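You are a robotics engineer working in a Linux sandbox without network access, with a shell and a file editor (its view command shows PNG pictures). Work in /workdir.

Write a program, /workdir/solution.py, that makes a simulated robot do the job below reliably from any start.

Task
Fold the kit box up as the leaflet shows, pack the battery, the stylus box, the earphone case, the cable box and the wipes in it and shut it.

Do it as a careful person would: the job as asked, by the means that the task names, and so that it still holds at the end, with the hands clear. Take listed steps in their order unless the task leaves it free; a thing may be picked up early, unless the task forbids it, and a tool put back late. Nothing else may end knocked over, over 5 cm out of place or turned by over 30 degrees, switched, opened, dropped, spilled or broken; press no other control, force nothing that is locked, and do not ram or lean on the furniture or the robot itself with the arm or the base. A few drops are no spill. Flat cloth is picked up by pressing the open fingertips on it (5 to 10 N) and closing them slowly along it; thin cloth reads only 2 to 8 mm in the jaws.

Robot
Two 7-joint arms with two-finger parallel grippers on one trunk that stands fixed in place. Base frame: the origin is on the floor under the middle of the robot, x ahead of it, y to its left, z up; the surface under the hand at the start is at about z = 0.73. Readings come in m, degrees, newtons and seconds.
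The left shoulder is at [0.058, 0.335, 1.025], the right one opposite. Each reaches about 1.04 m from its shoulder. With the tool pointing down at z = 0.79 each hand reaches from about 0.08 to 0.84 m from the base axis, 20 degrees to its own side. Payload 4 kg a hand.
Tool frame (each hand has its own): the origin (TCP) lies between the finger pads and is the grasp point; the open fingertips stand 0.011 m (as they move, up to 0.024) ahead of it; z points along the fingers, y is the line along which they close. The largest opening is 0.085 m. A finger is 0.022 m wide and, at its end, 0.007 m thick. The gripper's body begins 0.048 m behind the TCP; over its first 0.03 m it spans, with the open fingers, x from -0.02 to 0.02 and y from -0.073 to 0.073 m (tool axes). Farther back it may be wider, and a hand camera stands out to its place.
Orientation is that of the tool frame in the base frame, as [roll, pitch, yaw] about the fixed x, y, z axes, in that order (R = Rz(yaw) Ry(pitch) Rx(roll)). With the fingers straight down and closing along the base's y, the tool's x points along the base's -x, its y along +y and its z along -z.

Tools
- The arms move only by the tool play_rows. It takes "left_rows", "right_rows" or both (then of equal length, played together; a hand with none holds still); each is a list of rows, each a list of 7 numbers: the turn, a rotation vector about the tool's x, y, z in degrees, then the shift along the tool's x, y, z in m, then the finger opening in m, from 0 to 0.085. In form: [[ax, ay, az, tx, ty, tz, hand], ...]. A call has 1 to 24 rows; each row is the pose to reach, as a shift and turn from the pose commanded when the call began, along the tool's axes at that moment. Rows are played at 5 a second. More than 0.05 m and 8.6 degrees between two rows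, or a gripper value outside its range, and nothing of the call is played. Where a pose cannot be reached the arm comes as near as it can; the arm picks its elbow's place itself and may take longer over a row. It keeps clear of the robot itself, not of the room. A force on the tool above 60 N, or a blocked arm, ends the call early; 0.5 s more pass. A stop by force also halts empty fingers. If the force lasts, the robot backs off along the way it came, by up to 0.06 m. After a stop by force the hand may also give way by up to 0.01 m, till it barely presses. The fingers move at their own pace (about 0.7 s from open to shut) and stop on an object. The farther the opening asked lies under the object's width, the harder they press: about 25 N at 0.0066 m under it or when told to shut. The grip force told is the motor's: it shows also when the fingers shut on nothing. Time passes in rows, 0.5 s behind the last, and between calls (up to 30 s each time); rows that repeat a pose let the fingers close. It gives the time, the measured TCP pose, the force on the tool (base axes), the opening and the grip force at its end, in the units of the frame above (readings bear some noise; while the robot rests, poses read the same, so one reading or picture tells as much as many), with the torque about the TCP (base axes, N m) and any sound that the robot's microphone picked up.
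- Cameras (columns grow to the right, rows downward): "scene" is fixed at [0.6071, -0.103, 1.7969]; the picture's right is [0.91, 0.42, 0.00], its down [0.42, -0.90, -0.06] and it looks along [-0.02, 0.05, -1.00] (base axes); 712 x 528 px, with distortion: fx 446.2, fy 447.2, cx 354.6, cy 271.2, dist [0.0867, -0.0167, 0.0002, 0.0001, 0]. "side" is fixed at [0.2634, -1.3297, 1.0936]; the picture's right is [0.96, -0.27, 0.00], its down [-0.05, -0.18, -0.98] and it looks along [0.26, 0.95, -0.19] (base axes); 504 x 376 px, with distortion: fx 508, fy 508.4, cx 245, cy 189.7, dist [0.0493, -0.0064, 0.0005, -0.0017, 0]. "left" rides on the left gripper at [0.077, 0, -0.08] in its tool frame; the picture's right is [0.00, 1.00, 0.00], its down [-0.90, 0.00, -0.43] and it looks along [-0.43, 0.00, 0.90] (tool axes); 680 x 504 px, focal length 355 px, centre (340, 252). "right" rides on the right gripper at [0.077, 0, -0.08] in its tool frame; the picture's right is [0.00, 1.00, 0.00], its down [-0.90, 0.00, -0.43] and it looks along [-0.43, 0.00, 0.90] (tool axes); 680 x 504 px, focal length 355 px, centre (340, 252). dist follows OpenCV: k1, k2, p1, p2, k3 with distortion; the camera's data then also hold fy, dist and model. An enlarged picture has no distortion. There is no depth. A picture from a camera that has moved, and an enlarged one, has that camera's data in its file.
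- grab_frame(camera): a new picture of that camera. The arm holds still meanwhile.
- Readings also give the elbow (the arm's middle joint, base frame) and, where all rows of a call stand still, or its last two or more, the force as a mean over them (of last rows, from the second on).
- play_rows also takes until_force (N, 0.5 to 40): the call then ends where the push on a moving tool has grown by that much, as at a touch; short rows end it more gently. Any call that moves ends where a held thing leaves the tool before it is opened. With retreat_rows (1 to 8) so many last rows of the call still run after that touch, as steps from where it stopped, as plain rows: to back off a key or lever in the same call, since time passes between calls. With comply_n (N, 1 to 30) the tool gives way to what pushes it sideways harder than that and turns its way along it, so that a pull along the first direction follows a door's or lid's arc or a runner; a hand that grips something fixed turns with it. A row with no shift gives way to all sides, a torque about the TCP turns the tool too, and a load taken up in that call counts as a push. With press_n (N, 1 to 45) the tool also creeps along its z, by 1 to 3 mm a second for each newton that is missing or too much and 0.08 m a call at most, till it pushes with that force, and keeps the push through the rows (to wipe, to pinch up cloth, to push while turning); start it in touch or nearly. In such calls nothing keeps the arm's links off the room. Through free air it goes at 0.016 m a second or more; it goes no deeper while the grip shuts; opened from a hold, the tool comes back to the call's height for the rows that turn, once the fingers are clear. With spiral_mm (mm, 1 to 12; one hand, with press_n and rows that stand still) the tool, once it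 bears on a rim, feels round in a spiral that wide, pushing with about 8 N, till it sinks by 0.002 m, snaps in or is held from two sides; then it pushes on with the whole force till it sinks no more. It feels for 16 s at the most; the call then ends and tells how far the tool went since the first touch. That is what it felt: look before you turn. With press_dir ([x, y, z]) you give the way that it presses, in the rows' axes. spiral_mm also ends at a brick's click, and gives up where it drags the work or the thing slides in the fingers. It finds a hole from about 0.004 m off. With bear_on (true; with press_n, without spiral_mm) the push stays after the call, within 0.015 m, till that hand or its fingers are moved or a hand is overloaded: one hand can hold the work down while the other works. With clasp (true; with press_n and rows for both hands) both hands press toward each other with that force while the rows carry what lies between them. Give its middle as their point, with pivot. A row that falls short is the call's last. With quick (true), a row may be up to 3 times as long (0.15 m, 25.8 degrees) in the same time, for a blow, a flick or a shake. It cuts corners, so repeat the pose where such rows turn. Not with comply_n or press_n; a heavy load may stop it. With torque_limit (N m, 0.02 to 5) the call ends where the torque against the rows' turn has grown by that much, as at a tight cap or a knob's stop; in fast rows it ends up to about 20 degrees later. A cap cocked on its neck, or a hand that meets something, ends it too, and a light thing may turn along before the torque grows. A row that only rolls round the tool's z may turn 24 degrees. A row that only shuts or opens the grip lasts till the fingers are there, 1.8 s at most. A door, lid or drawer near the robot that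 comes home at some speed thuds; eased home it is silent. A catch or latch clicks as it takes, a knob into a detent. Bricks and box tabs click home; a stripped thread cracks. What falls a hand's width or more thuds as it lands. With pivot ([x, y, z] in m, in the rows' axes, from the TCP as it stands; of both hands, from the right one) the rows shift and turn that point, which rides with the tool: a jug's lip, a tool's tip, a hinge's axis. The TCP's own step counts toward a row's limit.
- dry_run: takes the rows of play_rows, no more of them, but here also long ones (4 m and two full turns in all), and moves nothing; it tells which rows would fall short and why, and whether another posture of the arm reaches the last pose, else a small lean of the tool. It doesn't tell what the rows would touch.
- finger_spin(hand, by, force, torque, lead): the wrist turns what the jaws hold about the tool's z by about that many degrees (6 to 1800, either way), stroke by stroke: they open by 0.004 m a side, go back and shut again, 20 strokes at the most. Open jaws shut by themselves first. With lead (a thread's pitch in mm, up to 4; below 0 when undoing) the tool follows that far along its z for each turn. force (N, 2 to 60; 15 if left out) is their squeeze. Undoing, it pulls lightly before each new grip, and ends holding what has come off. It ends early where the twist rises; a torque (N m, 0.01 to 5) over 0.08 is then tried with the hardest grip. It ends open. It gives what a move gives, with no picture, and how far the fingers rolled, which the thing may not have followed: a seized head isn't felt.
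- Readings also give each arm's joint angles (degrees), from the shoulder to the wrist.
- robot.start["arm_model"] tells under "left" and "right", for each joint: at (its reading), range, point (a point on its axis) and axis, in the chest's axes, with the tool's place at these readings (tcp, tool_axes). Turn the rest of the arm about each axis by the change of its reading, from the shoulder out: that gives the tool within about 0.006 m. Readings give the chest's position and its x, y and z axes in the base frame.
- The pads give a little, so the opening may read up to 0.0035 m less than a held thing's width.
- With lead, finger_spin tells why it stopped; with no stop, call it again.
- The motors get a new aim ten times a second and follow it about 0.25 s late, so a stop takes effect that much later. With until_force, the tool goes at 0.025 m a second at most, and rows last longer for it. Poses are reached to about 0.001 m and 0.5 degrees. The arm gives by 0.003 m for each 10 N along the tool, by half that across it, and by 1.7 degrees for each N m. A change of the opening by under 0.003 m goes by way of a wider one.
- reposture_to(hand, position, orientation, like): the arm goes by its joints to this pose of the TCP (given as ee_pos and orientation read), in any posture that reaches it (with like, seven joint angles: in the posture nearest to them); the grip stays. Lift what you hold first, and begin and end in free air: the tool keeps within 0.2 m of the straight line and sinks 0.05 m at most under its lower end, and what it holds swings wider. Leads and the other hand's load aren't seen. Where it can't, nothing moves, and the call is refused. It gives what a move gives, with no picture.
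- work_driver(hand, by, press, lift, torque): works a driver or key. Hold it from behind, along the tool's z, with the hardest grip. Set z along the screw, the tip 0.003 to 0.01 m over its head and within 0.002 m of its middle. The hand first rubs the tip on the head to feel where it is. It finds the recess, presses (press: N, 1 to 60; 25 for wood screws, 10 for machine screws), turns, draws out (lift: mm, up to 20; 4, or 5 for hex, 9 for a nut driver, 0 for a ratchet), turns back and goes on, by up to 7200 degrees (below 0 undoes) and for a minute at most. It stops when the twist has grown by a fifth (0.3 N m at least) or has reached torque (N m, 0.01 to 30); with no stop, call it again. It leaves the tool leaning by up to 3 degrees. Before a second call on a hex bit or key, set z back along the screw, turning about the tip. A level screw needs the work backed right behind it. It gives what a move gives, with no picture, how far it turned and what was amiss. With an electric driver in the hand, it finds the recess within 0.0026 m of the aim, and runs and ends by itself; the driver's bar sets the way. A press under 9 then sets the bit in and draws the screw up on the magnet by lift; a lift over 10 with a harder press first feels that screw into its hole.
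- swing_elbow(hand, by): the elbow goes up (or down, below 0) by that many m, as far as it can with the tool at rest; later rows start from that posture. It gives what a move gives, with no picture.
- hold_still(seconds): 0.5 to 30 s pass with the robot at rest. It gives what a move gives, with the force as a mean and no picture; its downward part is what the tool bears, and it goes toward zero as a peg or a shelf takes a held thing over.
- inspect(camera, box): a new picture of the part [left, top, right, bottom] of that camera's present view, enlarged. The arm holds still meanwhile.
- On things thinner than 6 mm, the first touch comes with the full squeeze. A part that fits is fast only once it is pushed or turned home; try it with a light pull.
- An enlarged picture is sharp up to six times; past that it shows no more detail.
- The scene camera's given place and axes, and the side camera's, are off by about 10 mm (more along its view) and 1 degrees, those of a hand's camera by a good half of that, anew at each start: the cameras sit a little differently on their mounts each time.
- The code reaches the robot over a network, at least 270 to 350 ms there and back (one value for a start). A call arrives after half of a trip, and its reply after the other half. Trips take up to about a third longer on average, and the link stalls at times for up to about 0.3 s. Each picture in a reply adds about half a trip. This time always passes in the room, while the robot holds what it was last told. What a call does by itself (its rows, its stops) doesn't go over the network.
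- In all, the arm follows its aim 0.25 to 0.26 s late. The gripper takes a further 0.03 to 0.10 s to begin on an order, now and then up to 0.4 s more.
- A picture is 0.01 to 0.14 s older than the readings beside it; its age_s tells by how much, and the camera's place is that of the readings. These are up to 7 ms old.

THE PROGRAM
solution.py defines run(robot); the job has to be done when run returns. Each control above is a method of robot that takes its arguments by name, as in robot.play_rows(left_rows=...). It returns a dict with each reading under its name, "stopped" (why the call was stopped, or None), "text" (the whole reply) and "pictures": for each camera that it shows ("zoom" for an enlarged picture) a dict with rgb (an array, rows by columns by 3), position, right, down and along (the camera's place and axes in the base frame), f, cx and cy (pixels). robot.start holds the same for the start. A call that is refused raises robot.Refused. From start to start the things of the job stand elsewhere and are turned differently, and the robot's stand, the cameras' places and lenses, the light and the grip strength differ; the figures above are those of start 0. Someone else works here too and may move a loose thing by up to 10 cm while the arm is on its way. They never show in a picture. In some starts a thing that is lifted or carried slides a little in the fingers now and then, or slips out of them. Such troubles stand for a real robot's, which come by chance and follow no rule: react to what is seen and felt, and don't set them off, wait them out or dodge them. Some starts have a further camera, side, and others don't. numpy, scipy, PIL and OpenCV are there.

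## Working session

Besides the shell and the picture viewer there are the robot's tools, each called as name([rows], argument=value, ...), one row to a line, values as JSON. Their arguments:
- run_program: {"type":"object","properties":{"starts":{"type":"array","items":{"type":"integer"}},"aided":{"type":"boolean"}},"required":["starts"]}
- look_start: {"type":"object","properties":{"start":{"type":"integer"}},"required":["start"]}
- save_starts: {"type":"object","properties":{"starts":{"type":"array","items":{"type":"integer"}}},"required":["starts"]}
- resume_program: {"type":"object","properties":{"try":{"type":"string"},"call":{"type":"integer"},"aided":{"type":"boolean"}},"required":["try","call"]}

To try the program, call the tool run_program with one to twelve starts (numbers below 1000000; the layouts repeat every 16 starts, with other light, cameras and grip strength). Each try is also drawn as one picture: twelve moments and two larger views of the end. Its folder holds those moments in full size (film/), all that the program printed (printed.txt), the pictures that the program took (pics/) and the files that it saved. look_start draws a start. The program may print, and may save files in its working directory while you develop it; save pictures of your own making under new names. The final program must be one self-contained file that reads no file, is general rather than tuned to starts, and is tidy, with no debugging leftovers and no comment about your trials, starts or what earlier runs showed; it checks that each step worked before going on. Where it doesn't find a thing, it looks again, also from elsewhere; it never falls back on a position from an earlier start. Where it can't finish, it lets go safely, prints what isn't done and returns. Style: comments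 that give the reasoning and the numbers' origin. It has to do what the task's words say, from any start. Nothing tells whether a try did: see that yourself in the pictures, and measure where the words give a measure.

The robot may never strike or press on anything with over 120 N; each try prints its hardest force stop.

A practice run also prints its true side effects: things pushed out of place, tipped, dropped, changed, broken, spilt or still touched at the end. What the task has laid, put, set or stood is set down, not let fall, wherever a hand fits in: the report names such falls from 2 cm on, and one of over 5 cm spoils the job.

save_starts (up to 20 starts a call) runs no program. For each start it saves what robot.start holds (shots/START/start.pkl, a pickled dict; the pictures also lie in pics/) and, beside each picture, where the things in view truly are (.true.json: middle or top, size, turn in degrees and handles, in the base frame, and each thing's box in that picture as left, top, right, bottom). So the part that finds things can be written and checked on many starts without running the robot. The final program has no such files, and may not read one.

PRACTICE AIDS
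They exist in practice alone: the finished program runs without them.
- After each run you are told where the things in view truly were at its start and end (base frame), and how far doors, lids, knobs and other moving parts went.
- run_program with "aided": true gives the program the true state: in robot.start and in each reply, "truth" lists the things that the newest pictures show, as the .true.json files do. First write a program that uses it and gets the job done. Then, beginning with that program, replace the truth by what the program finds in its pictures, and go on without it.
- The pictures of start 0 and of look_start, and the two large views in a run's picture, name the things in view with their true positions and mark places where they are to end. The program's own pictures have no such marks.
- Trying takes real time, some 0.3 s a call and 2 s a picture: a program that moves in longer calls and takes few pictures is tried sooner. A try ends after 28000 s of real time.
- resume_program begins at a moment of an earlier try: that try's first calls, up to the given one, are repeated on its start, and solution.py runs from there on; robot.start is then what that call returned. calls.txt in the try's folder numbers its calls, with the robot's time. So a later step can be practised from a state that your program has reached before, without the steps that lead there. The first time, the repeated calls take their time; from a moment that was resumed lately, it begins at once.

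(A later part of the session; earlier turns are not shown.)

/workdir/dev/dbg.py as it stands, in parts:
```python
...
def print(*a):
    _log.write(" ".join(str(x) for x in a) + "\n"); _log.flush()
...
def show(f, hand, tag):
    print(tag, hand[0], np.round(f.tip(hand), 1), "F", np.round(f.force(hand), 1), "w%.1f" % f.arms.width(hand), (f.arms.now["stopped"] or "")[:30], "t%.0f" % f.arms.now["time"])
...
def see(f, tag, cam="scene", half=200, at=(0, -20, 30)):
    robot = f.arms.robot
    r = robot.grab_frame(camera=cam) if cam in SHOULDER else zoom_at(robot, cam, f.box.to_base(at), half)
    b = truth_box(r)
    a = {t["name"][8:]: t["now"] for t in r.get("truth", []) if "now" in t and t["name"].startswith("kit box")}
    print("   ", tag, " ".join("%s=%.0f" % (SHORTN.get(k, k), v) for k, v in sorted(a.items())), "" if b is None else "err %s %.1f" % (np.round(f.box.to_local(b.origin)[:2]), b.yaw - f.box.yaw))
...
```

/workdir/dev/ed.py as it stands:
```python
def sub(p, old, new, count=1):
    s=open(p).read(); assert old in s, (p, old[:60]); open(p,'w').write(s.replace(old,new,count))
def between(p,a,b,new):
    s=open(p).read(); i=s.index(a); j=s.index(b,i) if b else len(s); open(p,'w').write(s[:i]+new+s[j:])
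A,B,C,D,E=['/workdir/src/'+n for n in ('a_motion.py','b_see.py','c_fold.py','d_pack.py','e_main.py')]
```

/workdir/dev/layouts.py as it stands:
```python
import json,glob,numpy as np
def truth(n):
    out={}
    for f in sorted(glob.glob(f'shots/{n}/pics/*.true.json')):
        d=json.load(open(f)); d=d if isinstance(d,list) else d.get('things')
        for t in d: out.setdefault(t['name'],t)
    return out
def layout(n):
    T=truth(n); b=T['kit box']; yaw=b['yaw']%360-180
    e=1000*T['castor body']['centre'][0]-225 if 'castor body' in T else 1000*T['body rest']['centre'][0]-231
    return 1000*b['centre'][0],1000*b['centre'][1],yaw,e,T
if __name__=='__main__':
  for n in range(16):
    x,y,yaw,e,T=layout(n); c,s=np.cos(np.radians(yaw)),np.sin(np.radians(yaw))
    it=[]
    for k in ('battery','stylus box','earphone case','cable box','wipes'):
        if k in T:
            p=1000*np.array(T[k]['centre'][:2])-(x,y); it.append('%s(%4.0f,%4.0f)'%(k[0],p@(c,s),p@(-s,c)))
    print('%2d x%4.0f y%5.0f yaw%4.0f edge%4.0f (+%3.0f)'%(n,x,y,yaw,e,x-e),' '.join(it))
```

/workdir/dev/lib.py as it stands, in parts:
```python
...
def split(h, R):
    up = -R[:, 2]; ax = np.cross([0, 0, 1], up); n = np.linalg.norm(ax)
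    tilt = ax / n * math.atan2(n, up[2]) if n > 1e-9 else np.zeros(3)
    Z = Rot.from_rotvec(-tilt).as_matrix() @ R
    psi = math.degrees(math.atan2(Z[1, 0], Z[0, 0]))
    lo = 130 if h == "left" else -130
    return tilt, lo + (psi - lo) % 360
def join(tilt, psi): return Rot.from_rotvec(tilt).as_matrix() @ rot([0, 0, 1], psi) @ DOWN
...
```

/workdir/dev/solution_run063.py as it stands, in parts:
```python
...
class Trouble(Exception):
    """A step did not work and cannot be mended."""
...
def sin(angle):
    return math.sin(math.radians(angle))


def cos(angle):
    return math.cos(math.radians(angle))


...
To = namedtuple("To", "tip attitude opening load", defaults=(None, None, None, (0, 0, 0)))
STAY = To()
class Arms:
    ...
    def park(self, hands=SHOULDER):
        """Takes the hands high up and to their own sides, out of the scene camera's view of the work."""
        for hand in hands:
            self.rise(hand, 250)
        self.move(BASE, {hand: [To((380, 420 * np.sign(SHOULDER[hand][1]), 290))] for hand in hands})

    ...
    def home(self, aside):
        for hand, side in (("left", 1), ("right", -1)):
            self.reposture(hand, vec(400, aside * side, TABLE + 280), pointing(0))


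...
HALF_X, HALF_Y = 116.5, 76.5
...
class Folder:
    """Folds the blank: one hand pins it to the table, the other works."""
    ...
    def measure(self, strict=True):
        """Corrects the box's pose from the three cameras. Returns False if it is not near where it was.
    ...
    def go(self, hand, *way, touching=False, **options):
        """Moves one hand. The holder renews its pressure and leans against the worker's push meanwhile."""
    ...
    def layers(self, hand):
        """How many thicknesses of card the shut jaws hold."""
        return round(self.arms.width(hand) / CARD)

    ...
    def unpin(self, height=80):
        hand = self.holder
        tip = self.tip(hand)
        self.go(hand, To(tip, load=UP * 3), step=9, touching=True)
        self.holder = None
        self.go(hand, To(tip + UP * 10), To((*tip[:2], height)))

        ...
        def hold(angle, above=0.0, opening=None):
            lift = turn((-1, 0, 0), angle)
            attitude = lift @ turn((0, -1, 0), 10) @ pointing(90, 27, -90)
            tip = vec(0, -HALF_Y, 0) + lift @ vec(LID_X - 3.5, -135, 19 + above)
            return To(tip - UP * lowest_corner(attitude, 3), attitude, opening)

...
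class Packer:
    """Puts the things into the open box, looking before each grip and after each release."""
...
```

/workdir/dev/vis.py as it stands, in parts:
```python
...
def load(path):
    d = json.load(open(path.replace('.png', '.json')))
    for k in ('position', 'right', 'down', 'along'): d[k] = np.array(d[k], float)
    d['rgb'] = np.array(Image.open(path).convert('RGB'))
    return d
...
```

```bash
cd /workdir
ls runs/064_start269 runs/064_start269/pics | head -60; sed -n 88,135p runs/064_start269/calls.txt | cut -c1-230
```

```text
runs/064_start269:
calls.txt
film
film.png
pics
printed.txt
solution.py

runs/064_start269/pics:
000_left.json
000_left.png
000_right.json
000_right.png
000_scene.json
000_scene.png
000_side.json
000_side.png
005_scene.json
005_scene.png
007_scene.json
007_scene.png
008_left.json
008_left.png
009_right.json
009_right.png
012_zoom.json
012_zoom.png
013_left.json
013_left.png
014_right.json
014_right.png
016_zoom.json
016_zoom.png
017_left.json
017_left.png
019_right.json
019_right.png
039_zoom.json
039_zoom.png
040_left.json
040_left.png
041_right.json
041_right.png
057_zoom.json
057_zoom.png
058_left.json
058_left.png
060_right.json
060_right.png
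075_zoom.json
075_zoom.png
076_left.json
076_left.png
077_right.json
077_right.png
096_zoom.json
096_zoom.png
097_left.json
097_left.png
098_right.json
88 176.8 s inspect
89 177.3 s grab_frame
90 177.8 s grab_frame
91 181.8 s play_rows
92 183.5 s play_rows
93 183.8 s inspect
94 184.3 s grab_frame
95 184.9 s grab_frame
96 187.3 s play_rows
97 188.8 s play_rows
98 191.1 s play_rows
99 193.7 s play_rows
100 195.2 s play_rows
101 196.9 s play_rows
102 198.4 s play_rows
103 199.8 s play_rows
104 201.3 s play_rows
105 202.8 s play_rows
106 205.4 s play_rows
107 210.1 s play_rows
108 212.1 s play_rows
109 212.5 s inspect
110 213.1 s grab_frame
111 213.6 s grab_frame
112 216.4 s play_rows
113 218.5 s play_rows
114 221.0 s play_rows
115 222.3 s play_rows
116 224.5 s play_rows
117 226.1 s play_rows
118 228.7 s play_rows
119 231.7 s play_rows
120 233.8 s play_rows
121 235.4 s play_rows
122 237.0 s play_rows
123 238.5 s play_rows
124 240.1 s play_rows
125 244.1 s play_rows
126 245.6 s play_rows
127 247.6 s play_rows
128 251.0 s play_rows
129 255.3 s play_rows
130 257.4 s play_rows
131 261.2 s play_rows
132 264.1 s play_rows
133 268.1 s play_rows
134 269.5 s play_rows
135 271.6 s play_rows
```

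View /workdir/runs/064_start269/film.png

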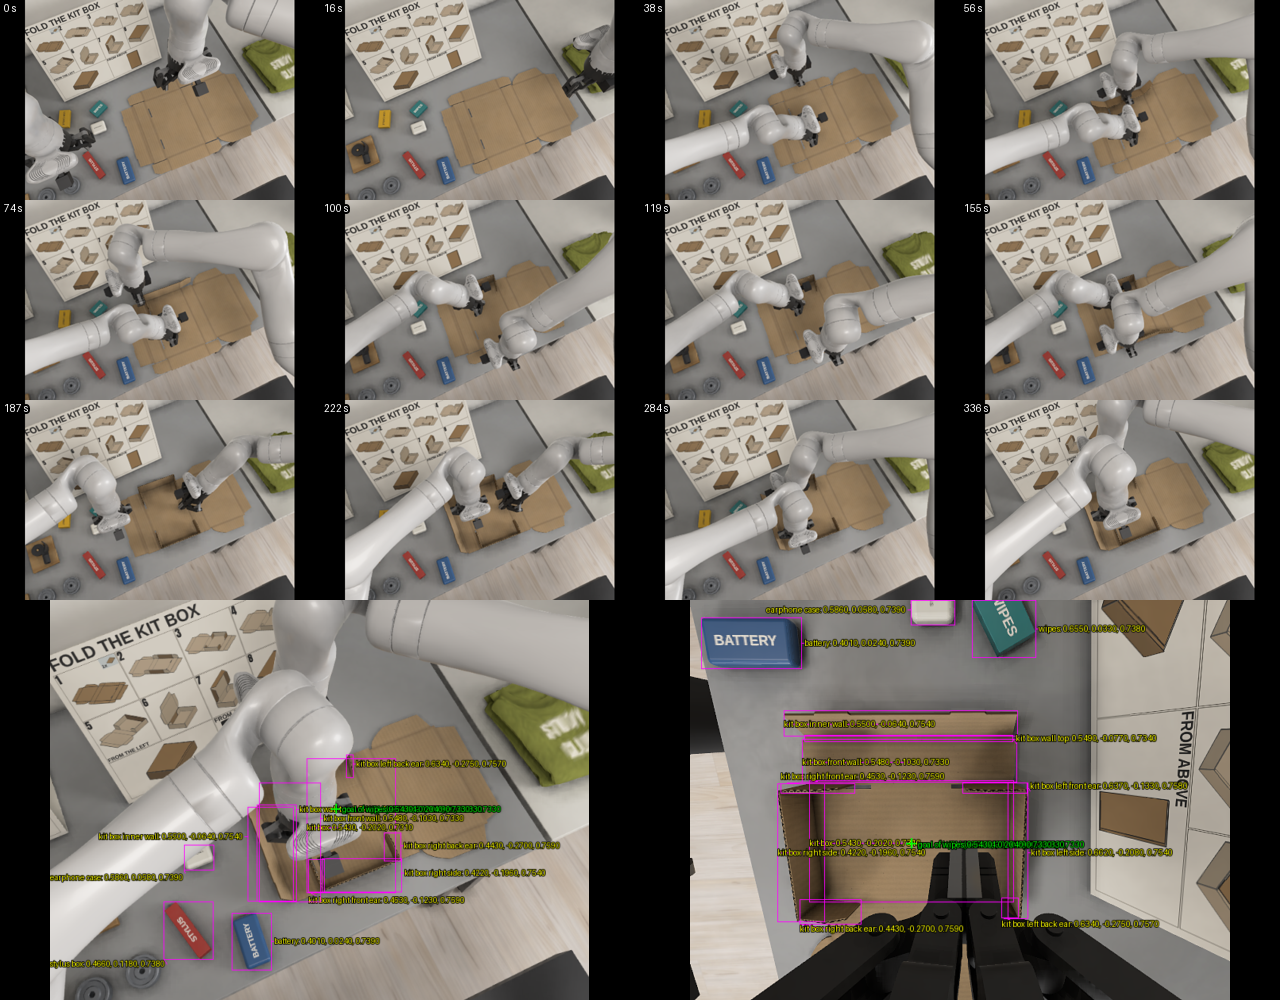

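```bash
cd /workdir && cat > solution.py <<'EOF'
def run(robot):
    s = robot.start
    print({k: v for k, v in s.items() if k.split("_")[-1] in ("pos", "force", "width", "orientation") or k in ("stopped", "time")})
    for cam in ("left", "right"):
        r = robot.grab_frame(camera=cam)
        print({t["name"][8:]: (t["now"], t["centre"]) for t in r.get("truth", []) if "now" in t and ("wall" in t["name"])})
EOF
sed -n 1,12p runs/064_start285/calls.txt >/dev/null; python3 - <<'EOF'
import re
for n in (269,285):
    L=[l.split() for l in open(f'/workdir/runs/064_start{n}/calls.txt') if re.match(r'\d+ ',l)]
    t=[float(l[1]) for l in L]
    print(n,' '.join(f"{l[0]}{l[3][0]}:{b-a:.1f}" for l,a,b in list(zip(L[1:],t,t[1:]))[72:122]))
EOF
```

```text
269 74p:1.2 75i:0.5 76g:0.5 77g:0.5 78p:2.3 79p:4.7 80p:2.6 81p:2.3 82p:4.5 83p:3.0 84p:1.3 85p:1.4 86p:2.4 87p:4.1 88i:0.4 89g:0.5 90g:0.5 91p:4.0 92p:1.7 93i:0.3 94g:0.5 95g:0.6 96p:2.4 97p:1.5 98p:2.3 99p:2.6 100p:1.5 101p:1.7 102p:1.5 103p:1.4 104p:1.5 105p:1.5 106p:2.6 107p:4.7 108p:2.0 109i:0.4 110g:0.6 111g:0.5 112p:2.8 113p:2.1 114p:2.5 115p:1.3 116p:2.2 117p:1.6 118p:2.6 119p:3.0 120p:2.1 121p:1.6 122p:1.6 123p:1.5
285 74i:0.4 75g:0.6 76g:0.5 77p:4.8 78p:1.8 79i:0.3 80g:0.6 81g:0.5 82p:2.5 83p:1.5 84p:1.5 85p:2.7 86p:1.4 87p:1.7 88p:1.5 89p:1.5 90p:1.5 91p:1.6 92p:2.0 93p:4.7 94p:2.9 95i:0.4 96g:0.6 97g:0.5 98p:1.9 99p:2.1 100p:2.8 101p:1.5 102p:1.5 103p:1.8 104p:3.1 105p:2.6 106p:1.7 107p:1.5 108p:1.4 109p:2.3 110p:4.6 111p:1.5 112p:2.9 113p:3.5 114p:4.3 115p:2.9 116p:2.6 117p:1.9 118p:3.6 119p:2.7 120p:2.4 121p:1.7 122p:3.5 123p:3.0
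```

resume_program(try="064_start269", call=113, aided=true)

```text
start 269: the program ran to its end; ended at 220 s after 2 calls; force stops 0; side effects: kit box is still touched; kit box inner is still touched; picture: runs/065_start269/film.png
truly, at the start (base frame, m): kit box middle [0.491, -0.204, 0.731], turned 177.0 degrees; battery middle [0.401, 0.024, 0.739], turned -94.0 degrees; kit box inside top [0.491, -0.206, 0.733], turned 177.0 degrees; stylus box middle [0.466, 0.118, 0.738], turned -75.0 degrees; earphone case middle [0.586, 0.058, 0.739], turned 178.0 degrees; cable box middle [0.67, 0.16, 0.739], turned 68.0 degrees; wipes middle [0.655, 0.033, 0.738], turned -154.0 degrees; grey castor wheel middle [0.433, 0.208, 0.739], turned -90.0 degrees; castor body middle [0.574, 0.268, 0.757], turned -90.0 degrees; kit box back wall middle [0.485, -0.303, 0.731], turned to -0.0 degrees (shut 90.0, open 0.0); grey castor wheel middle [0.433, 0.292, 0.739], turned -90.0 degrees; kit box front wall middle [0.497, -0.105, 0.731], turned to -0.0 degrees (shut 90.0, open 0.0); kit box inner wall middle [0.5, -0.054, 0.731], turned to 0.0 degrees (shut 90.0, open 0.0); kit box left side middle [0.63, -0.213, 0.731], turned to 0.0 degrees (shut 90.0, open 0.0); kit box wall top middle [0.499, -0.079, 0.731], turned to -0.0 degrees (shut 90.0, open 0.0); kit box right side middle [0.352, -0.196, 0.731], turned to 0.0 degrees (shut 90.0, open 0.0)
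truly, at the end (base frame, m): kit box middle [0.532, -0.2, 0.731], turned 177.0 degrees; battery middle [0.401, 0.024, 0.739], turned -94.0 degrees; kit box inside top [0.532, -0.202, 0.733], turned 177.0 degrees; stylus box middle [0.466, 0.118, 0.738], turned -75.0 degrees; earphone case middle [0.586, 0.058, 0.739], turned 178.0 degrees; cable box middle [0.67, 0.16, 0.739], turned 68.0 degrees; wipes middle [0.655, 0.033, 0.738], turned -154.0 degrees; kit box inner wall middle [0.54, -0.072, 0.757], turned to 80.5 degrees (shut 90.0, open 0.0); kit box wall top middle [0.539, -0.075, 0.735], turned to 6.3 degrees (shut 90.0, open 0.0); kit box back wall middle [0.526, -0.299, 0.731], turned to 0.2 degrees (shut 90.0, open 0.0); kit box front wall middle [0.538, -0.101, 0.733], turned to 3.3 degrees (shut 90.0, open 0.0); kit box right back ear middle [0.432, -0.267, 0.758], turned to 91.5 degrees (shut 90.0, open 0.0); kit box left back ear middle [0.623, -0.275, 0.757], turned to 100.3 degrees (shut 90.0, open 0.0); kit box left front ear middle [0.628, -0.133, 0.758], turned to 89.9 degrees (shut 90.0, open 0.0); kit box right front ear middle [0.444, -0.122, 0.759], turned to 90.5 degrees (shut 90.0, open 0.0); kit box lid middle [0.52, -0.393, 0.732], turned to -0.2 degrees (shut 90.0, open 0.0)
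truly, parts that move: kit box back wall turns from 90 (shut) to 0 (open) degrees: -0 at the start, -0.1 to 0.2 on the way, 0.2 at the end; kit box front wall turns from 90 (shut) to 0 (open) degrees: -0 at the start, -0.2 to 12.1 on the way, 3.3 at the end; kit box inner wall turns from 90 (shut) to 0 (open) degrees: 0 at the start, 0 to 113.3 on the way, 80.5 at the end; kit box left side turns from 90 (shut) to 0 (open) degrees: 0 at the start, 0 to 147.1 on the way, 81.4 at the end; kit box wall top turns from 90 (shut) to 0 (open) degrees: -0 at the start, -0 to 15.7 on the way, 6.3 at the end; kit box right side turns from 90 (shut) to 0 (open) degrees: 0 at the start, 0 to 147.8 on the way, 79.7 at the end; kit box right lid wing turns from 90 (shut) to 0 (open) degrees: 0 at the start, 0 to 0.1 on the way, 0.1 at the end; kit box lid turns from 90 (shut) to 0 (open) degrees: 0 at the start, -0.2 to 0 on the way, -0.2 at the end
{'stopped': None, 'time': 218.5, 'left_ee_pos': [0.5405, -0.0724, 0.7717], 'left_orientation': [179.8, 0.1, 177.0], 'left_ft_force': [1.3, 2.7, 0.5], 'left_gripper_width': 0.0031, 'left_finger_force': 15.5, 'right_ee_pos': [0.5274, -0.2623, 0.7584], 'right_orientation': [178.8, -28.2, 87.7], 'right_ft_force': [0.5, 0.9, 33.6], 'right_gripper_width': 0.0, 'right_finger_force': 10.1}
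{'inner wall': (80.5, [0.54, -0.072, 0.757]), 'wall top': (6.3, [0.539, -0.075, 0.735]), 'back wall': (0.2, [0.526, -0.299, 0.731]), 'front wall': (3.3, [0.538, -0.101, 0.733])}
{'inner wall': (80.5, [0.54, -0.072, 0.757]), 'wall top': (6.3, [0.539, -0.075, 0.735]), 'back wall': (0.2, [0.526, -0.299, 0.731]), 'front wall': (3.3, [0.538, -0.101, 0.733])}
```

resume_program(try="064_start269", call=114, aided=true)

```text
start 269: the program ran to its end; ended at 223 s after 2 calls; force stops 0; side effects: kit box is still touched; kit box inner is still touched; picture: runs/066_start269/film.png
truly, at the start (base frame, m): kit box middle [0.491, -0.204, 0.731], turned 177.0 degrees; battery middle [0.401, 0.024, 0.739], turned -94.0 degrees; kit box inside top [0.491, -0.206, 0.733], turned 177.0 degrees; stylus box middle [0.466, 0.118, 0.738], turned -75.0 degrees; earphone case middle [0.586, 0.058, 0.739], turned 178.0 degrees; cable box middle [0.67, 0.16, 0.739], turned 68.0 degrees; wipes middle [0.655, 0.033, 0.738], turned -154.0 degrees; grey castor wheel middle [0.433, 0.208, 0.739], turned -90.0 degrees; castor body middle [0.574, 0.268, 0.757], turned -90.0 degrees; kit box back wall middle [0.485, -0.303, 0.731], turned to -0.0 degrees (shut 90.0, open 0.0); grey castor wheel middle [0.433, 0.292, 0.739], turned -90.0 degrees; kit box front wall middle [0.497, -0.105, 0.731], turned to -0.0 degrees (shut 90.0, open 0.0); kit box inner wall middle [0.5, -0.054, 0.731], turned to 0.0 degrees (shut 90.0, open 0.0); kit box left side middle [0.63, -0.213, 0.731], turned to 0.0 degrees (shut 90.0, open 0.0); kit box wall top middle [0.499, -0.079, 0.731], turned to -0.0 degrees (shut 90.0, open 0.0); kit box right side middle [0.352, -0.196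, 0.731], turned to 0.0 degrees (shut 90.0, open 0.0)
truly, at the end (base frame, m): kit box middle [0.532, -0.2, 0.732], turned 177.0 degrees; battery middle [0.401, 0.024, 0.739], turned -94.0 degrees; kit box inside top [0.532, -0.202, 0.734], turned 177.0 degrees; stylus box middle [0.466, 0.118, 0.738], turned -75.0 degrees; earphone case middle [0.586, 0.058, 0.739], turned 178.0 degrees; cable box middle [0.67, 0.16, 0.739], turned 68.0 degrees; wipes middle [0.655, 0.033, 0.738], turned -154.0 degrees; kit box inner wall middle [0.536, -0.126, 0.807], turned to -0.2 degrees (shut 90.0, open 0.0); kit box wall top middle [0.536, -0.126, 0.782], turned to -0.1 degrees (shut 90.0, open 0.0); kit box back wall middle [0.526, -0.299, 0.731], turned to 0.9 degrees (shut 90.0, open 0.0); kit box front wall middle [0.536, -0.125, 0.756], turned to 91.1 degrees (shut 90.0, open 0.0); kit box right back ear middle [0.432, -0.267, 0.758], turned to 91.5 degrees (shut 90.0, open 0.0); kit box left back ear middle [0.623, -0.275, 0.757], turned to 100.3 degrees (shut 90.0, open 0.0); kit box left front ear middle [0.628, -0.136, 0.76], turned to 94.6 degrees (shut 90.0, open 0.0); kit box right front ear middle [0.444, -0.124, 0.761], turned to 93.8 degrees (shut 90.0, open 0.0); kit box lid middle [0.52, -0.393, 0.732], turned to -0.2 degrees (shut 90.0, open 0.0)
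truly, parts that move: kit box back wall turns from 90 (shut) to 0 (open) degrees: -0 at the start, -0 to 0.9 on the way, 0.9 at the end; kit box front wall turns from 90 (shut) to 0 (open) degrees: -0 at the start, -0 to 91.1 on the way, 91.1 at the end; kit box inner wall turns from 90 (shut) to 0 (open) degrees: 0 at the start, -0.2 to 80.6 on the way, -0.2 at the end; kit box left side turns from 90 (shut) to 0 (open) degrees: 0 at the start, 0 to 0 on the way, 0 at the end; kit box wall top turns from 90 (shut) to 0 (open) degrees: -0 at the start, -0.1 to 6.3 on the way, -0.1 at the end; kit box right side turns from 90 (shut) to 0 (open) degrees: 0 at the start, 0 to 0 on the way, 0 at the end; kit box right back ear turns from 90 (shut) to 0 (open) degrees: 91.5 at the start, 91.5 to 91.5 on the way, 91.5 at the end; kit box left back ear turns from 90 (shut) to 0 (open) degrees: 100.3 at the start, 100.3 to 100.3 on the way, 100.3 at the end
{'stopped': None, 'time': 221.3, 'left_ee_pos': [0.5373, -0.1263, 0.8215], 'left_orientation': [179.2, -0.1, 177.0], 'left_ft_force': [1.4, 5.7, -3.0], 'left_gripper_width': 0.0033, 'left_finger_force': 15.0, 'right_ee_pos': [0.5275, -0.2621, 0.7588], 'right_orientation': [178.8, -27.9, 87.6], 'right_ft_force': [-0.4, -5.3, 35.1], 'right_gripper_width': 0.0004, 'right_finger_force': 10.4}
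{'inner wall': (-0.0, [0.536, -0.126, 0.807]), 'wall top': (-0.1, [0.536, -0.125, 0.782]), 'back wall': (0.9, [0.526, -0.299, 0.731]), 'front wall': (91.1, [0.536, -0.125, 0.756])}
{'inner wall': (-0.2, [0.536, -0.126, 0.807]), 'wall top': (-0.1, [0.536, -0.125, 0.782]), 'back wall': (0.9, [0.526, -0.299, 0.731]), 'front wall': (91.1, [0.536, -0.125, 0.756])}
```

```bash
cd /workdir && grep -h -E "^(pinch l|up l)" runs/060_*/log.txt runs/052_*/log.txt | head -48; cat dev/res.py
```

```text
pinch l [ -0.8 130.   19. ] F [0.3 3.1 1.3] w2.7  t196
up l [-0.7 76.7 69.1] F [ 1.   4.5 -2.5] w2.7  t199
pinch l [ -0.5 130.   16.1] F [-0.7  4.9  1.4] w2.5  t201
up l [-0.4 75.6 67.2] F [ 2.1  6.3 -2.2] w2.5  t203
pinch l [ -1.1 130.1  19.1] F [-0.6  4.7  0.3] w3.3  t195
up l [-1.3 75.9 68.7] F [ 2.2  5.6 -2.3] w3.0  t198
pinch l [ -2.  130.5  18.1] F [0.3 3.6 2. ] w2.6  t201
up l [-1.9 76.3 67.8] F [ 1.4  6.1 -1.8] w3.6  t204
pinch l [  1.5 130.2  18.8] F [0.2 5.3 2.7] w2.8  t196
up l [ 1.3 75.3 69.2] F [ 1.4  5.6 -4. ] w2.8  t198
pinch l [  1.9 130.2  19.2] F [-0.8  4.8  0.9] w2.8  t199
up l [ 2.  76.4 67.1] F [ 0.4  5.7 -1.8] w3.4  t202
pinch l [  0.1 130.4  17.2] F [0.2 3.8 1.6] w3.0  t200
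up l [ 0.1 75.5 67.2] F [-0.8  5.6 -2.3] w3.0  t202
pinch l [ -0.5 130.5  19. ] F [-0.1  3.5  0.8] w2.6  t205
up l [-0.8 76.3 68.1] F [ 0.8  6.2 -2.1] w3.2  t208
pinch l [  2.  129.2  17.1] F [-0.9  4.3  2. ] w3.0  t229
up l [ 1.9 76.9 67.2] F [ 2.6  4.5 -3.4] w3.0  t232
pinch l [ -0.2 130.   17.5] F [0.2 2.1 2.4] w2.9  t206
up l [ 0.2 76.4 67.2] F [-0.6  5.9 -2.1] w3.1  t209
pinch l [  1.3 130.5  16.6] F [1.2 3.6 0.2] w3.1  t204
up l [ 1.3 75.7 68.2] F [-0.3  6.2 -2.6] w3.1  t207
pinch l [  1.1 129.9  16.8] F [0.8 2.  0.8] w3.2  t198
up l [ 1.1 74.9 66.6] F [ 0.3  7.  -3. ] w3.2  t201
pinch l [ -1.1 130.3  18.8] F [-0.7  6.   1.3] w3.1  t183
up l [-1.9 75.5 69.6] F [ 0.6  6.1 -3.1] w3.1  t186
pinch l [  1.4 130.1  17.6] F [2.  1.7 0.8] w3.4  t182
up l [ 1.1 76.1 66.3] F [ 0.8  5.  -2.9] w3.4  t185
pinch l [  1.  130.3  16.9] F [-0.9 -2.9  1.7] w2.7  t214
up l [ 0.9 78.  66.3] F [ 0.5  5.2 -2.6] w2.7  t217
pinch l [ -0.6 130.1  17.5] F [0.  6.6 1.7] w3.3  t179
up l [-0.4 74.9 68.3] F [-0.8  7.  -2.3] w3.3  t182
pinch l [  0.  130.   17.9] F [0.3 6.1 1.6] w3.3  t178
up l [-0.5 74.8 68.4] F [-0.8  6.7 -2.4] w3.3  t181
pinch l [ -0.6 130.1  18.1] F [2.  4.1 1.4] w3.0  t181
up l [-1.  74.9 67.6] F [-0.2  6.3 -2.7] w3.0  t184
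pinch l [  2.1 128.8  18.2] F [1.  3.3 0.7] w3.2  t176
up l [ 1.8 74.5 68.3] F [ 0.3  5.3 -3.7] w3.2  t179
pinch l [  1.6 129.9  18.2] F [-1.   4.6  2.5] w3.0  t177
up l [ 1.7 75.1 68.7] F [ 1.5  6.1 -2.5] w3.2  t179
pinch l [  3.  125.9  17.6] F [ 1.9 -3.1  0.2] w3.0  t180
up l [ 2.9 76.6 68.4] F [ 0.6  4.7 -3.2] w3.4  t183
pinch l [ -0.4 130.3  18.6] F [-0.8  6.6  1.6] w3.1  t180
up l [-0.6 75.5 69.1] F [ 1.2  6.4 -1.2] w3.1  t183
pinch l [  1.9 129.9  17.1] F [-0.7  4.3  1.5] w3.0  t182
up l [ 1.4 76.  66.3] F [ 0.9  6.7 -2.1] w3.0  t185
pinch l [ -0.8 130.   18.1] F [-1.4  2.9  1. ] w2.9  t174
up l [-1.3 75.9 67.7] F [ 0.2  5.9 -2.3] w2.9  t177
"""usage: res.py runs/NNN_startK stage_prefix nsteps -> builds solution.py that resumes at that stage"""
import sys, glob, pickle, base64, re
d, pre, n = sys.argv[1], sys.argv[2], int(sys.argv[3])
p = [f for f in glob.glob(d + '/stage_*.pkl') if pre in f][0]
st = pickle.load(open(p, 'rb'))
calls = [l.split() for l in open(d + '/calls.txt') if l[0].isdigit()]
call = min(calls, key=lambda c: abs(float(c[1]) - st['time']))
print(p, 'time', st['time'], 'call', call)
src = ''.join(open(f).read() for f in sorted(glob.glob('/workdir/src/*.py'))) + open('/workdir/dev/dbg.py').read()
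name = p.split('stage_')[1][:-4]
src = src.replace('    try:\n        while steps:', '''    steps = restore(folder, steps)
    try:
        while steps:''').replace('Eyes(robot))', 'Eyes.__new__(Eyes))')
src += '''
def restore(f, steps):
    import pickle, base64
    st = pickle.loads(base64.b64decode(%r))
    robot = f.arms.robot; e = f.eyes; e.robot = robot
    e.mounts, e.knowledge = st["mounts"], st["knowledge"]
    e.scene = robot.grab_frame(camera="scene")["pictures"]["scene"]
    e.greys = st.get("greys") or {c: View(c, e.scene if c == "scene" else robot.grab_frame(camera=c)["pictures"][c], np.zeros(6)).grey for c in Eyes.CAMERAS}
    f.box, f.table_edge, f.folds = Frame(*st["box"]), st["edge"], st["folds"]
    f.holder, f.anchor, f.pressure = st["holder"], st["anchor"], st["pressure"]
    f.arms.aim, f.arms.wanted, f.arms.opening = st["aim"], st["wanted"], st["opening"]
    names = [s[0].replace(" ", "_").replace("'", "") for s in steps]
    i = names.index(%r)
    f.arms.clicks = 2 if i > 3 else 0
    return steps[i:i + %d]
''' % (base64.b64encode(open(p, 'rb').read()).decode(), name, n)
open('/workdir/solution.py', 'w').write(src)
```

```bash
cd /workdir && cat > /tmp/e.py <<'EOF'
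import sys; sys.path.insert(0,'/workdir/dev')
from ed import *
between(C,'''            show(self, hand, "pinch")
            if self.layers(hand):''','''    def roll_front''','''            show(self, hand, "pinch")
            self.go(hand, *[To((0, HALF_Y + crest * cos(a), 18 + crest * sin(a)), load=(0, 7 * sin(a), -7 * cos(a)))
                            for a in range(10, 91, 10)], STAY, step=20)
            show(self, hand, "up"); see(self, "up")
            # If the inner wall has slipped out on the way, the jaws have shut on nothing.
            held = self.layers(hand)
            self.go(hand, To((0, 88, 68)), To((0, 98, 70), opening=44), To((0, 108, 110)))
            see(self, "left")
            if held:
                return
            self.go(hand, To((0, 135, 110), opening=60))
        raise Trouble("the front wall could not be raised")

''')
between(C,'''            show(self, "right", "pinch")
            if self.layers("right"):''','''        for _ in range(3):
            self.go("right", To((0, -310, 150)''','''            show(self, "right", "pinch")
            self.go("right", *[hold(angle) for angle in range(6, 61, 6)], STAY, STAY, step=20)
            show(self, "right", "lifted"); see(self, "lifted", at=(0, -130, 20))
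            held = self.layers("right")
            self.go("right", To(opening=34), To((100, -160, 185)), To((60, -260, 185)))
            see(self, "left", at=(0, -130, 20))
            if held:
                break
            # A panel that has slipped out on the way has sprung back to anything up to 25 degrees.
            self.folds["back wall"] = (12, 12)
            self.go("right", hold(0, 110))
            self.unpin(110)
        else:
            raise Trouble("the lid could not be lifted by its wing")
''')
EOF
python3 /tmp/e.py && cat > dev/slip.py <<'EOF'
_go0 = Folder.go
_done = set()
def _go1(self, hand, *way, **k):
    key = "front" if hand == "left" and len(way) == 10 and k.get("step") == 20 else "lid" if hand == "right" and len(way) == 12 and k.get("step") == 20 else None
    if key and key not in _done:
        _done.add(key)
        i = {0: 0, 1: 2, 2: 4, 3: 6, 4: 1, 5: 3}[int(abs(self.arms.robot.start["left_joint angles"][1]) * 10) % 6]
        print("INJECT", key, i)
        wide = 10 if key == "front" else 14
        way = [*way[:i], way[i]._replace(opening=wide), STAY, *way[i + 1:], To(opening=0), STAY]
    return _go0(self, hand, *way, **k)
Folder.go = _go1
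_pack0 = Packer.pack
Packer.pack = lambda s: (s.arms.park(), s.arms.home(420), s.folder.measure())
EOF
dev/mk full && python3 dev/mock.py | cut -c1-60 | uniq -c -f1 -w30 | head -3; cat src/*.py dev/dbg.py dev/slip.py > solution.py
python3 - <<'EOF'
import pickle
for n in range(16):
    s=pickle.load(open(f'/workdir/shots/{n}/start.pkl','rb')); print(n,{0: 0, 1: 2, 2: 4, 3: 6, 4: 1, 5: 3}[int(abs(s["left_joint angles"][1])*10)%6],end='; ')
EOF
```

```text
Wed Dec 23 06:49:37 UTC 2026
     16 0 The box is folded, packed and shut. 469s 16098.28886 creas
0 2; 1 6; 2 0; 3 2; 4 3; 5 4; 6 3; 7 4; 8 2; 9 6; 10 0; 11 0; 12 3; 13 6; 14 1; 15 0; 
```

run_program(starts=[0,1,2,5,6], aided=true)

```text
start 0: the program ran to its end; ended at 559 s after 319 calls; force stops 0; side effects: none; picture: runs/067_start0/film.png
truly, at the start (base frame, m): kit box middle [0.548, -0.179, 0.731], turned -161.0 degrees; battery middle [0.438, 0.074, 0.739], turned -85.0 degrees; kit box inside top [0.548, -0.181, 0.733], turned -161.0 degrees; stylus box middle [0.464, 0.147, 0.738], turned 72.0 degrees; earphone case middle [0.611, 0.062, 0.739], turned -70.0 degrees; cable box middle [0.591, 0.156, 0.739], turned -15.0 degrees; wipes middle [0.697, 0.207, 0.738], turned 10.0 degrees; grey castor wheel middle [0.433, 0.258, 0.739], turned -90.0 degrees; castor body middle [0.574, 0.318, 0.757], turned -90.0 degrees; body rest middle [0.58, 0.318, 0.745], turned -90.0 degrees; grey castor wheel middle [0.433, 0.342, 0.739], turned -90.0 degrees; castor stem middle [0.433, 0.415, 0.758], turned -90.0 degrees; kit box right front ear middle [0.384, -0.127, 0.731], turned to -0.0 degrees (shut 90.0, open 0.0); kit box front wall middle [0.516, -0.085, 0.731], turned to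 -0.0 degrees (shut 90.0, open 0.0); kit box wall top middle [0.508, -0.061, 0.731], turned to -0.0 degrees (shut 90.0, open 0.0); brake disc middle [0.417, 0.458, 0.752], turned -90.0 degrees
truly, at the end (base frame, m): kit box middle [0.534, -0.154, 0.731], turned -177.0 degrees; battery middle [0.438, 0.074, 0.739], turned -85.0 degrees; kit box inside top [0.534, -0.156, 0.733], turned -177.0 degrees; stylus box middle [0.464, 0.147, 0.738], turned 72.0 degrees; earphone case middle [0.611, 0.062, 0.739], turned -70.0 degrees; cable box middle [0.591, 0.156, 0.739], turned -15.0 degrees; wipes middle [0.697, 0.207, 0.738], turned 10.0 degrees; kit box wall top middle [0.53, -0.081, 0.777], turned to 90.2 degrees (shut 90.0, open 0.0); kit box front wall middle [0.529, -0.077, 0.754], turned to 89.3 degrees (shut 90.0, open 0.0); kit box inner wall middle [0.53, -0.084, 0.754], turned to 88.9 degrees (shut 90.0, open 0.0); kit box lid flap middle [0.53, -0.088, 0.753], turned to 86.6 degrees (shut 90.0, open 0.0); kit box right front ear middle [0.442, -0.085, 0.754], turned to 89.6 degrees (shut 90.0, open 0.0); kit box left front ear middle [0.618, -0.076, 0.754], turned to 89.6 degrees (shut 90.0, open 0.0); kit box lid middle [0.534, -0.16, 0.774], turned to 93.4 degrees (shut 90.0, open 0.0); kit box back wall middle [0.538, -0.231, 0.754], turned to 88.9 degrees (shut 90.0, open 0.0); kit box right lid wing middle [0.424, -0.163, 0.757], turned to 95.7 degrees (shut 90.0, open 0.0)
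truly, parts that move: kit box right front ear turns from 90 (shut) to 0 (open) degrees: -0 at the start, -28 to 172 on the way, 89.6 at the end; kit box front wall turns from 90 (shut) to 0 (open) degrees: -0 at the start, -0.2 to 92.4 on the way, 89.3 at the end; kit box wall top turns from 90 (shut) to 0 (open) degrees: -0 at the start, -0.7 to 94.1 on the way, 90.2 at the end; kit box right lid wing turns from 90 (shut) to 0 (open) degrees: 0 at the start, 0 to 172 on the way, 95.7 at the end; kit box right back ear turns from 90 (shut) to 0 (open) degrees: 0 at the start, -28 to 172 on the way, 101.1 at the end; kit box inner wall turns from 90 (shut) to 0 (open) degrees: 0 at the start, -2.2 to 128.5 on the way, 88.9 at the end; kit box lid flap turns from 90 (shut) to 0 (open) degrees: 0 at the start, 0 to 119.6 on the way, 86.6 at the end; kit box left front ear turns from 90 (shut) to 0 (open) degrees: -0 at the start, -25.5 to 172 on the way, 89.6 at the end

start 1: the program ran to its end; ended at 538 s after 302 calls; force stops 0; side effects: none; picture: runs/067_start1/film.png
truly, at the start (base frame, m): kit box middle [0.535, -0.252, 0.731], turned 165.0 degrees; battery middle [0.443, 0.028, 0.739], turned 66.0 degrees; kit box inside top [0.535, -0.254, 0.733], turned 165.0 degrees; stylus box middle [0.377, 0.149, 0.738], turned 180.0 degrees; earphone case middle [0.556, -0.008, 0.739], turned -96.0 degrees; cable box middle [0.512, 0.112, 0.739], turned -97.0 degrees; wipes middle [0.659, -0.013, 0.738], turned -2.0 degrees; castor body middle [0.574, 0.218, 0.757], turned -90.0 degrees; grey castor wheel middle [0.433, 0.158, 0.739], turned -90.0 degrees; body rest middle [0.58, 0.218, 0.745], turned -90.0 degrees; grey castor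 wheel middle [0.433, 0.242, 0.739], turned -90.0 degrees; castor stem middle [0.433, 0.315, 0.758], turned -90.0 degrees; brake disc middle [0.417, 0.358, 0.752], turned -90.0 degrees; castor axle middle [0.451, 0.396, 0.771], turned -90.0 degrees; hub cap middle [0.411, 0.4, 0.748], turned -90.0 degrees; castor axle middle [0.451, 0.444, 0.771], turned -90.0 degrees
truly, at the end (base frame, m): kit box middle [0.527, -0.223, 0.731], turned -179.0 degrees; battery middle [0.443, 0.028, 0.739], turned 66.0 degrees; kit box inside top [0.527, -0.225, 0.733], turned -179.0 degrees; stylus box middle [0.377, 0.149, 0.738], turned 180.0 degrees; earphone case middle [0.556, -0.008, 0.739], turned -96.0 degrees; cable box middle [0.512, 0.112, 0.739], turned -97.0 degrees; wipes middle [0.659, -0.013, 0.738], turned -2.0 degrees; kit box wall top middle [0.526, -0.15, 0.777], turned to 89.9 degrees (shut 90.0, open 0.0); kit box front wall middle [0.526, -0.146, 0.754], turned to 89.3 degrees (shut 90.0, open 0.0); kit box inner wall middle [0.526, -0.153, 0.755], turned to 89.2 degrees (shut 90.0, open 0.0); kit box lid flap middle [0.526, -0.157, 0.753], turned to 86.3 degrees (shut 90.0, open 0.0); kit box right front ear middle [0.438, -0.151, 0.754], turned to 89.6 degrees (shut 90.0, open 0.0); kit box left front ear middle [0.614, -0.149, 0.754], turned to 89.6 degrees (shut 90.0, open 0.0); kit box lid middle [0.527, -0.229, 0.774], turned to 93.6 degrees (shut 90.0, open 0.0); kit box right lid wing middle [0.417, -0.228, 0.757], turned to 95.8 degrees (shut 90.0, open 0.0); kit box right side middle [0.41, -0.225, 0.754], turned to 89.8 degrees (shut 90.0, open 0.0)
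truly, parts that move: kit box right side turns from 90 (shut) to 0 (open) degrees: 0 at the start, 0 to 147.5 on the way, 89.8 at the end; kit box right lid wing turns from 90 (shut) to 0 (open) degrees: 0 at the start, 0 to 172 on the way, 95.8 at the end; kit box lid turns from 90 (shut) to 0 (open) degrees: 0 at the start, -2.4 to 93.6 on the way, 93.6 at the end; kit box right back ear turns from 90 (shut) to 0 (open) degrees: 0 at the start, -28.9 to 172 on the way, 100.9 at the end; kit box lid flap turns from 90 (shut) to 0 (open) degrees: 0 at the start, 0 to 118 on the way, 86.3 at the end; kit box left lid wing turns from 90 (shut) to 0 (open) degrees: 0 at the start, 0 to 172 on the way, 95.9 at the end; kit box inner wall turns from 90 (shut) to 0 (open) degrees: 0 at the start, -0.7 to 127.1 on the way, 89.2 at the end; kit box wall top turns from 90 (shut) to 0 (open) degrees: -0 at the start, -0 to 93.9 on the way, 89.9 at the end

start 2: the program ran to its end; ended at 520 s after 304 calls; force stops 0; side effects: none; picture: runs/067_start2/film.png
truly, at the start (base frame, m): kit box middle [0.407, -0.14, 0.731], turned -155.0 degrees; battery middle [0.31, 0.117, 0.739], turned -88.0 degrees; kit box inside top [0.408, -0.142, 0.733], turned -155.0 degrees; stylus box middle [0.223, 0.148, 0.738], turned -166.0 degrees; earphone case middle [0.438, 0.104, 0.739], turned -79.0 degrees; cable box middle [0.442, 0.207, 0.739], turned 49.0 degrees; wipes middle [0.531, 0.131, 0.738], turned -159.0 degrees; castor body middle [0.424, 0.368, 0.757], turned -90.0 degrees; body rest middle [0.43, 0.368, 0.745], turned -90.0 degrees; kit box left front ear middle [0.491, 0.011, 0.731], turned to 0.0 degrees (shut 90.0, open 0.0); leaflet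 middle [0.712, 0.032, 0.863], turned -89.0 degrees; grey castor wheel middle [0.283, 0.308, 0.739], turned -90.0 degrees; kit box back wall middle [0.449, -0.23, 0.731], turned to 0.0 degrees (shut 90.0, open 0.0); kit box inner wall middle [0.344, -0.004, 0.731], turned to 0.0 degrees (shut 90.0, open 0.0); kit box wall top middle [0.355, -0.027, 0.731], turned to -0.0 degrees (shut 90.0, open 0.0); kit box front wall middle [0.365, -0.05, 0.731], turned to -0.0 degrees (shut 90.0, open 0.0)
truly, at the end (base frame, m): kit box middle [0.439, -0.124, 0.731], turned -178.0 degrees; battery middle [0.31, 0.117, 0.739], turned -88.0 degrees; kit box inside top [0.439, -0.126, 0.733], turned -178.0 degrees; stylus box middle [0.223, 0.148, 0.738], turned -166.0 degrees; earphone case middle [0.438, 0.104, 0.739], turned -79.0 degrees; cable box middle [0.442, 0.207, 0.739], turned 49.0 degrees; wipes middle [0.531, 0.131, 0.738], turned -159.0 degrees; kit box wall top middle [0.436, -0.051, 0.777], turned to 88.8 degrees (shut 90.0, open 0.0); kit box front wall middle [0.436, -0.047, 0.754], turned to 89.3 degrees (shut 90.0, open 0.0); kit box inner wall middle [0.437, -0.054, 0.755], turned to 90.3 degrees (shut 90.0, open 0.0); kit box lid flap middle [0.437, -0.059, 0.753], turned to 86.0 degrees (shut 90.0, open 0.0); kit box left front ear middle [0.524, -0.048, 0.754], turned to 89.6 degrees (shut 90.0, open 0.0); kit box right front ear middle [0.348, -0.054, 0.754], turned to 89.6 degrees (shut 90.0, open 0.0); kit box lid middle [0.439, -0.13, 0.774], turned to 93.8 degrees (shut 90.0, open 0.0); kit box left lid wing middle [0.549, -0.124, 0.757], turned to 95.8 degrees (shut 90.0, open 0.0); kit box back wall middle [0.442, -0.201, 0.754], turned to 88.3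 degrees (shut 90.0, open 0.0)
truly, parts that move: kit box left front ear turns from 90 (shut) to 0 (open) degrees: 0 at the start, -28.6 to 172 on the way, 89.6 at the end; kit box back wall turns from 90 (shut) to 0 (open) degrees: 0 at the start, -0.2 to 90.9 on the way, 88.3 at the end; kit box inner wall turns from 90 (shut) to 0 (open) degrees: 0 at the start, -1.3 to 125.7 on the way, 90.3 at the end; kit box wall top turns from 90 (shut) to 0 (open) degrees: -0 at the start, -0 to 93.9 on the way, 88.8 at the end; kit box front wall turns from 90 (shut) to 0 (open) degrees: -0 at the start, -0.2 to 90.9 on the way, 89.3 at the end; kit box right lid wing turns from 90 (shut) to 0 (open) degrees: 0 at the start, 0 to 172 on the way, 95.9 at the end; kit box lid flap turns from 90 (shut) to 0 (open) degrees: 0 at the start, 0 to 116.8 on the way, 86 at the end; kit box lid turns from 90 (shut) to 0 (open) degrees: 0 at the start, -2.5 to 93.8 on the way, 93.8 at the end

start 5: the program ran to its end; ended at 527 s after 301 calls; force stops 0; side effects: none; picture: runs/067_start5/film.png
truly, at the start (base frame, m): kit box middle [0.458, -0.152, 0.731], turned -156.0 degrees; battery middle [0.457, 0.101, 0.739], turned -179.0 degrees; kit box inside top [0.458, -0.153, 0.733], turned -156.0 degrees; stylus box middle [0.35, 0.128, 0.738], turned -120.0 degrees; earphone case middle [0.618, 0.138, 0.739], turned 122.0 degrees; cable box middle [0.539, 0.171, 0.739], turned -169.0 degrees; wipes middle [0.463, 0.225, 0.738], turned -110.0 degrees; castor body middle [0.524, 0.318, 0.757], turned -90.0 degrees; body rest middle [0.53, 0.318, 0.745], turned -90.0 degrees; castor stem middle [0.383, 0.415, 0.758], turned -90.0 degrees; grey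 castor wheel middle [0.383, 0.342, 0.739], turned -90.0 degrees; castor axle middle [0.401, 0.496, 0.771], turned -90.0 degrees; brake disc middle [0.367, 0.458, 0.752], turned -90.0 degrees; kit box front wall middle [0.417, -0.061, 0.731], turned to -0.0 degrees (shut 90.0, open 0.0); grey castor wheel middle [0.383, 0.258, 0.739], turned -90.0 degrees; kit box back wall middle [0.498, -0.242, 0.731], turned to -0.0 degrees (shut 90.0, open 0.0)
truly, at the end (base frame, m): kit box middle [0.478, -0.136, 0.731], turned -177.0 degrees; battery middle [0.457, 0.101, 0.739], turned -179.0 degrees; kit box inside top [0.478, -0.138, 0.733], turned -177.0 degrees; stylus box middle [0.35, 0.128, 0.738], turned -120.0 degrees; earphone case middle [0.618, 0.138, 0.739], turned 122.0 degrees; cable box middle [0.539, 0.171, 0.739], turned -169.0 degrees; wipes middle [0.463, 0.225, 0.738], turned -110.0 degrees; kit box wall top middle [0.475, -0.062, 0.777], turned to 90.4 degrees (shut 90.0, open 0.0); kit box front wall middle [0.474, -0.059, 0.754], turned to 89.3 degrees (shut 90.0, open 0.0); kit box inner wall middle [0.475, -0.066, 0.754], turned to 88.7 degrees (shut 90.0, open 0.0); kit box lid flap middle [0.475, -0.071, 0.754], turned to 85.6 degrees (shut 90.0, open 0.0); kit box left front ear middle [0.563, -0.059, 0.754], turned to 89.6 degrees (shut 90.0, open 0.0); kit box right front ear middle [0.387, -0.066, 0.754], turned to 89.6 degrees (shut 90.0, open 0.0); kit box lid middle [0.478, -0.143, 0.775], turned to 94.0 degrees (shut 90.0, open 0.0); kit box back wall middle [0.481, -0.213, 0.754], turned to 87.5 degrees (shut 90.0, open 0.0); kit box left lid wing middle [0.588, -0.135, 0.758], turned to 96.0 degrees (shut 90.0, open 0.0)
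truly, parts that move: kit box front wall turns from 90 (shut) to 0 (open) degrees: -0 at the start, -0.2 to 90.7 on the way, 89.3 at the end; kit box back wall turns from 90 (shut) to 0 (open) degrees: -0 at the start, -0.3 to 90.7 on the way, 87.5 at the end; kit box right lid wing turns from 90 (shut) to 0 (open) degrees: 0 at the start, 0 to 172 on the way, 96.2 at the end; kit box lid flap turns from 90 (shut) to 0 (open) degrees: 0 at the start, 0 to 119.5 on the way, 85.6 at the end; kit box left front ear turns from 90 (shut) to 0 (open) degrees: -0 at the start, -27.6 to 172 on the way, 89.6 at the end; kit box inner wall turns from 90 (shut) to 0 (open) degrees: 0 at the start, -4.3 to 126.2 on the way, 88.7 at the end; kit box lid turns from 90 (shut) to 0 (open) degrees: 0 at the start, -2 to 94 on the way, 94 at the end; kit box wall top turns from 90 (shut) to 0 (open) degrees: -0 at the start, -0.1 to 93.9 on the way, 90.4 at the end

start 6: the program ran to its end; ended at 514 s after 302 calls; force stops 0; side effects: none; picture: runs/067_start6/film.png
truly, at the start (base frame, m): kit box middle [0.478, -0.038, 0.731], turned 174.0 degrees; battery middle [0.391, 0.168, 0.739], turned -89.0 degrees; kit box inside top [0.478, -0.039, 0.733], turned 174.0 degrees; stylus box middle [0.393, 0.27, 0.738], turned -86.0 degrees; earphone case middle [0.516, 0.198, 0.739], turned -140.0 degrees; cable box middle [0.5, 0.298, 0.739], turned 143.0 degrees; wipes middle [0.6, 0.227, 0.738], turned -164.0 degrees; castor body middle [0.524, 0.417, 0.757], turned -90.0 degrees; body rest middle [0.53, 0.418, 0.745], turned -90.0 degrees; grey castor wheel middle [0.383, 0.358, 0.739], turned -90.0 degrees; grey castor wheel middle [0.383, 0.442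, 0.739], turned -90.0 degrees; castor stem middle [0.383, 0.515, 0.758], turned -90.0 degrees; kit box back wall middle [0.469, -0.137, 0.731], turned to -0.0 degrees (shut 90.0, open 0.0); kit box left side middle [0.617, -0.051, 0.731], turned to 0.0 degrees (shut 90.0, open 0.0); kit box left back ear middle [0.607, -0.149, 0.731], turned to 0.0 degrees (shut 90.0, open 0.0); brake disc middle [0.367, 0.558, 0.752], turned -90.0 degrees
truly, at the end (base frame, m): kit box middle [0.474, 0.007, 0.731], turned -179.0 degrees; battery middle [0.391, 0.168, 0.739], turned -89.0 degrees; kit box inside top [0.474, 0.006, 0.733], turned -179.0 degrees; stylus box middle [0.393, 0.27, 0.738], turned -86.0 degrees; earphone case middle [0.544, 0.188, 0.739], turned -141.0 degrees; cable box middle [0.5, 0.298, 0.739], turned 143.0 degrees; wipes middle [0.6, 0.227, 0.738], turned -164.0 degrees; kit box wall top middle [0.473, 0.081, 0.777], turned to 90.5 degrees (shut 90.0, open 0.0); kit box front wall middle [0.473, 0.084, 0.754], turned to 89.3 degrees (shut 90.0, open 0.0); kit box inner wall middle [0.473, 0.077, 0.754], turned to 88.6 degrees (shut 90.0, open 0.0); kit box lid flap middle [0.473, 0.073, 0.752], turned to 86.3 degrees (shut 90.0, open 0.0); kit box left front ear middle [0.561, 0.082, 0.754], turned to 89.6 degrees (shut 90.0, open 0.0); kit box right front ear middle [0.385, 0.08, 0.754], turned to 89.6 degrees (shut 90.0, open 0.0); kit box lid middle [0.474, 0.001, 0.773], turned to 93.6 degrees (shut 90.0, open 0.0); kit box left lid wing middle [0.584, 0.005, 0.756], turned to 95.8 degrees (shut 90.0, open 0.0); kit box back wall middle [0.475, -0.07, 0.754], turned to 88.9 degrees (shut 90.0, open 0.0)
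truly, parts that move: kit box back wall turns from 90 (shut) to 0 (open) degrees: -0 at the start, -0.2 to 90.9 on the way, 88.9 at the end; kit box left side turns from 90 (shut) to 0 (open) degrees: 0 at the start, 0 to 146.1 on the way, 89.5 at the end; kit box left back ear turns from 90 (shut) to 0 (open) degrees: 0 at the start, -25.2 to 172 on the way, 90.5 at the end; kit box lid flap turns from 90 (shut) to 0 (open) degrees: 0 at the start, 0 to 119.7 on the way, 86.3 at the end; kit box inner wall turns from 90 (shut) to 0 (open) degrees: 0 at the start, -1.4 to 125.2 on the way, 88.6 at the end; kit box wall top turns from 90 (shut) to 0 (open) degrees: -0 at the start, -0.4 to 93.9 on the way, 90.5 at the end; kit box lid turns from 90 (shut) to 0 (open) degrees: 0 at the start, -2 to 93.6 on the way, 93.6 at the end; kit box front wall turns from 90 (shut) to 0 (open) degrees: -0 at the start, -0.2 to 91.1 on the way, 89.3 at the end
```

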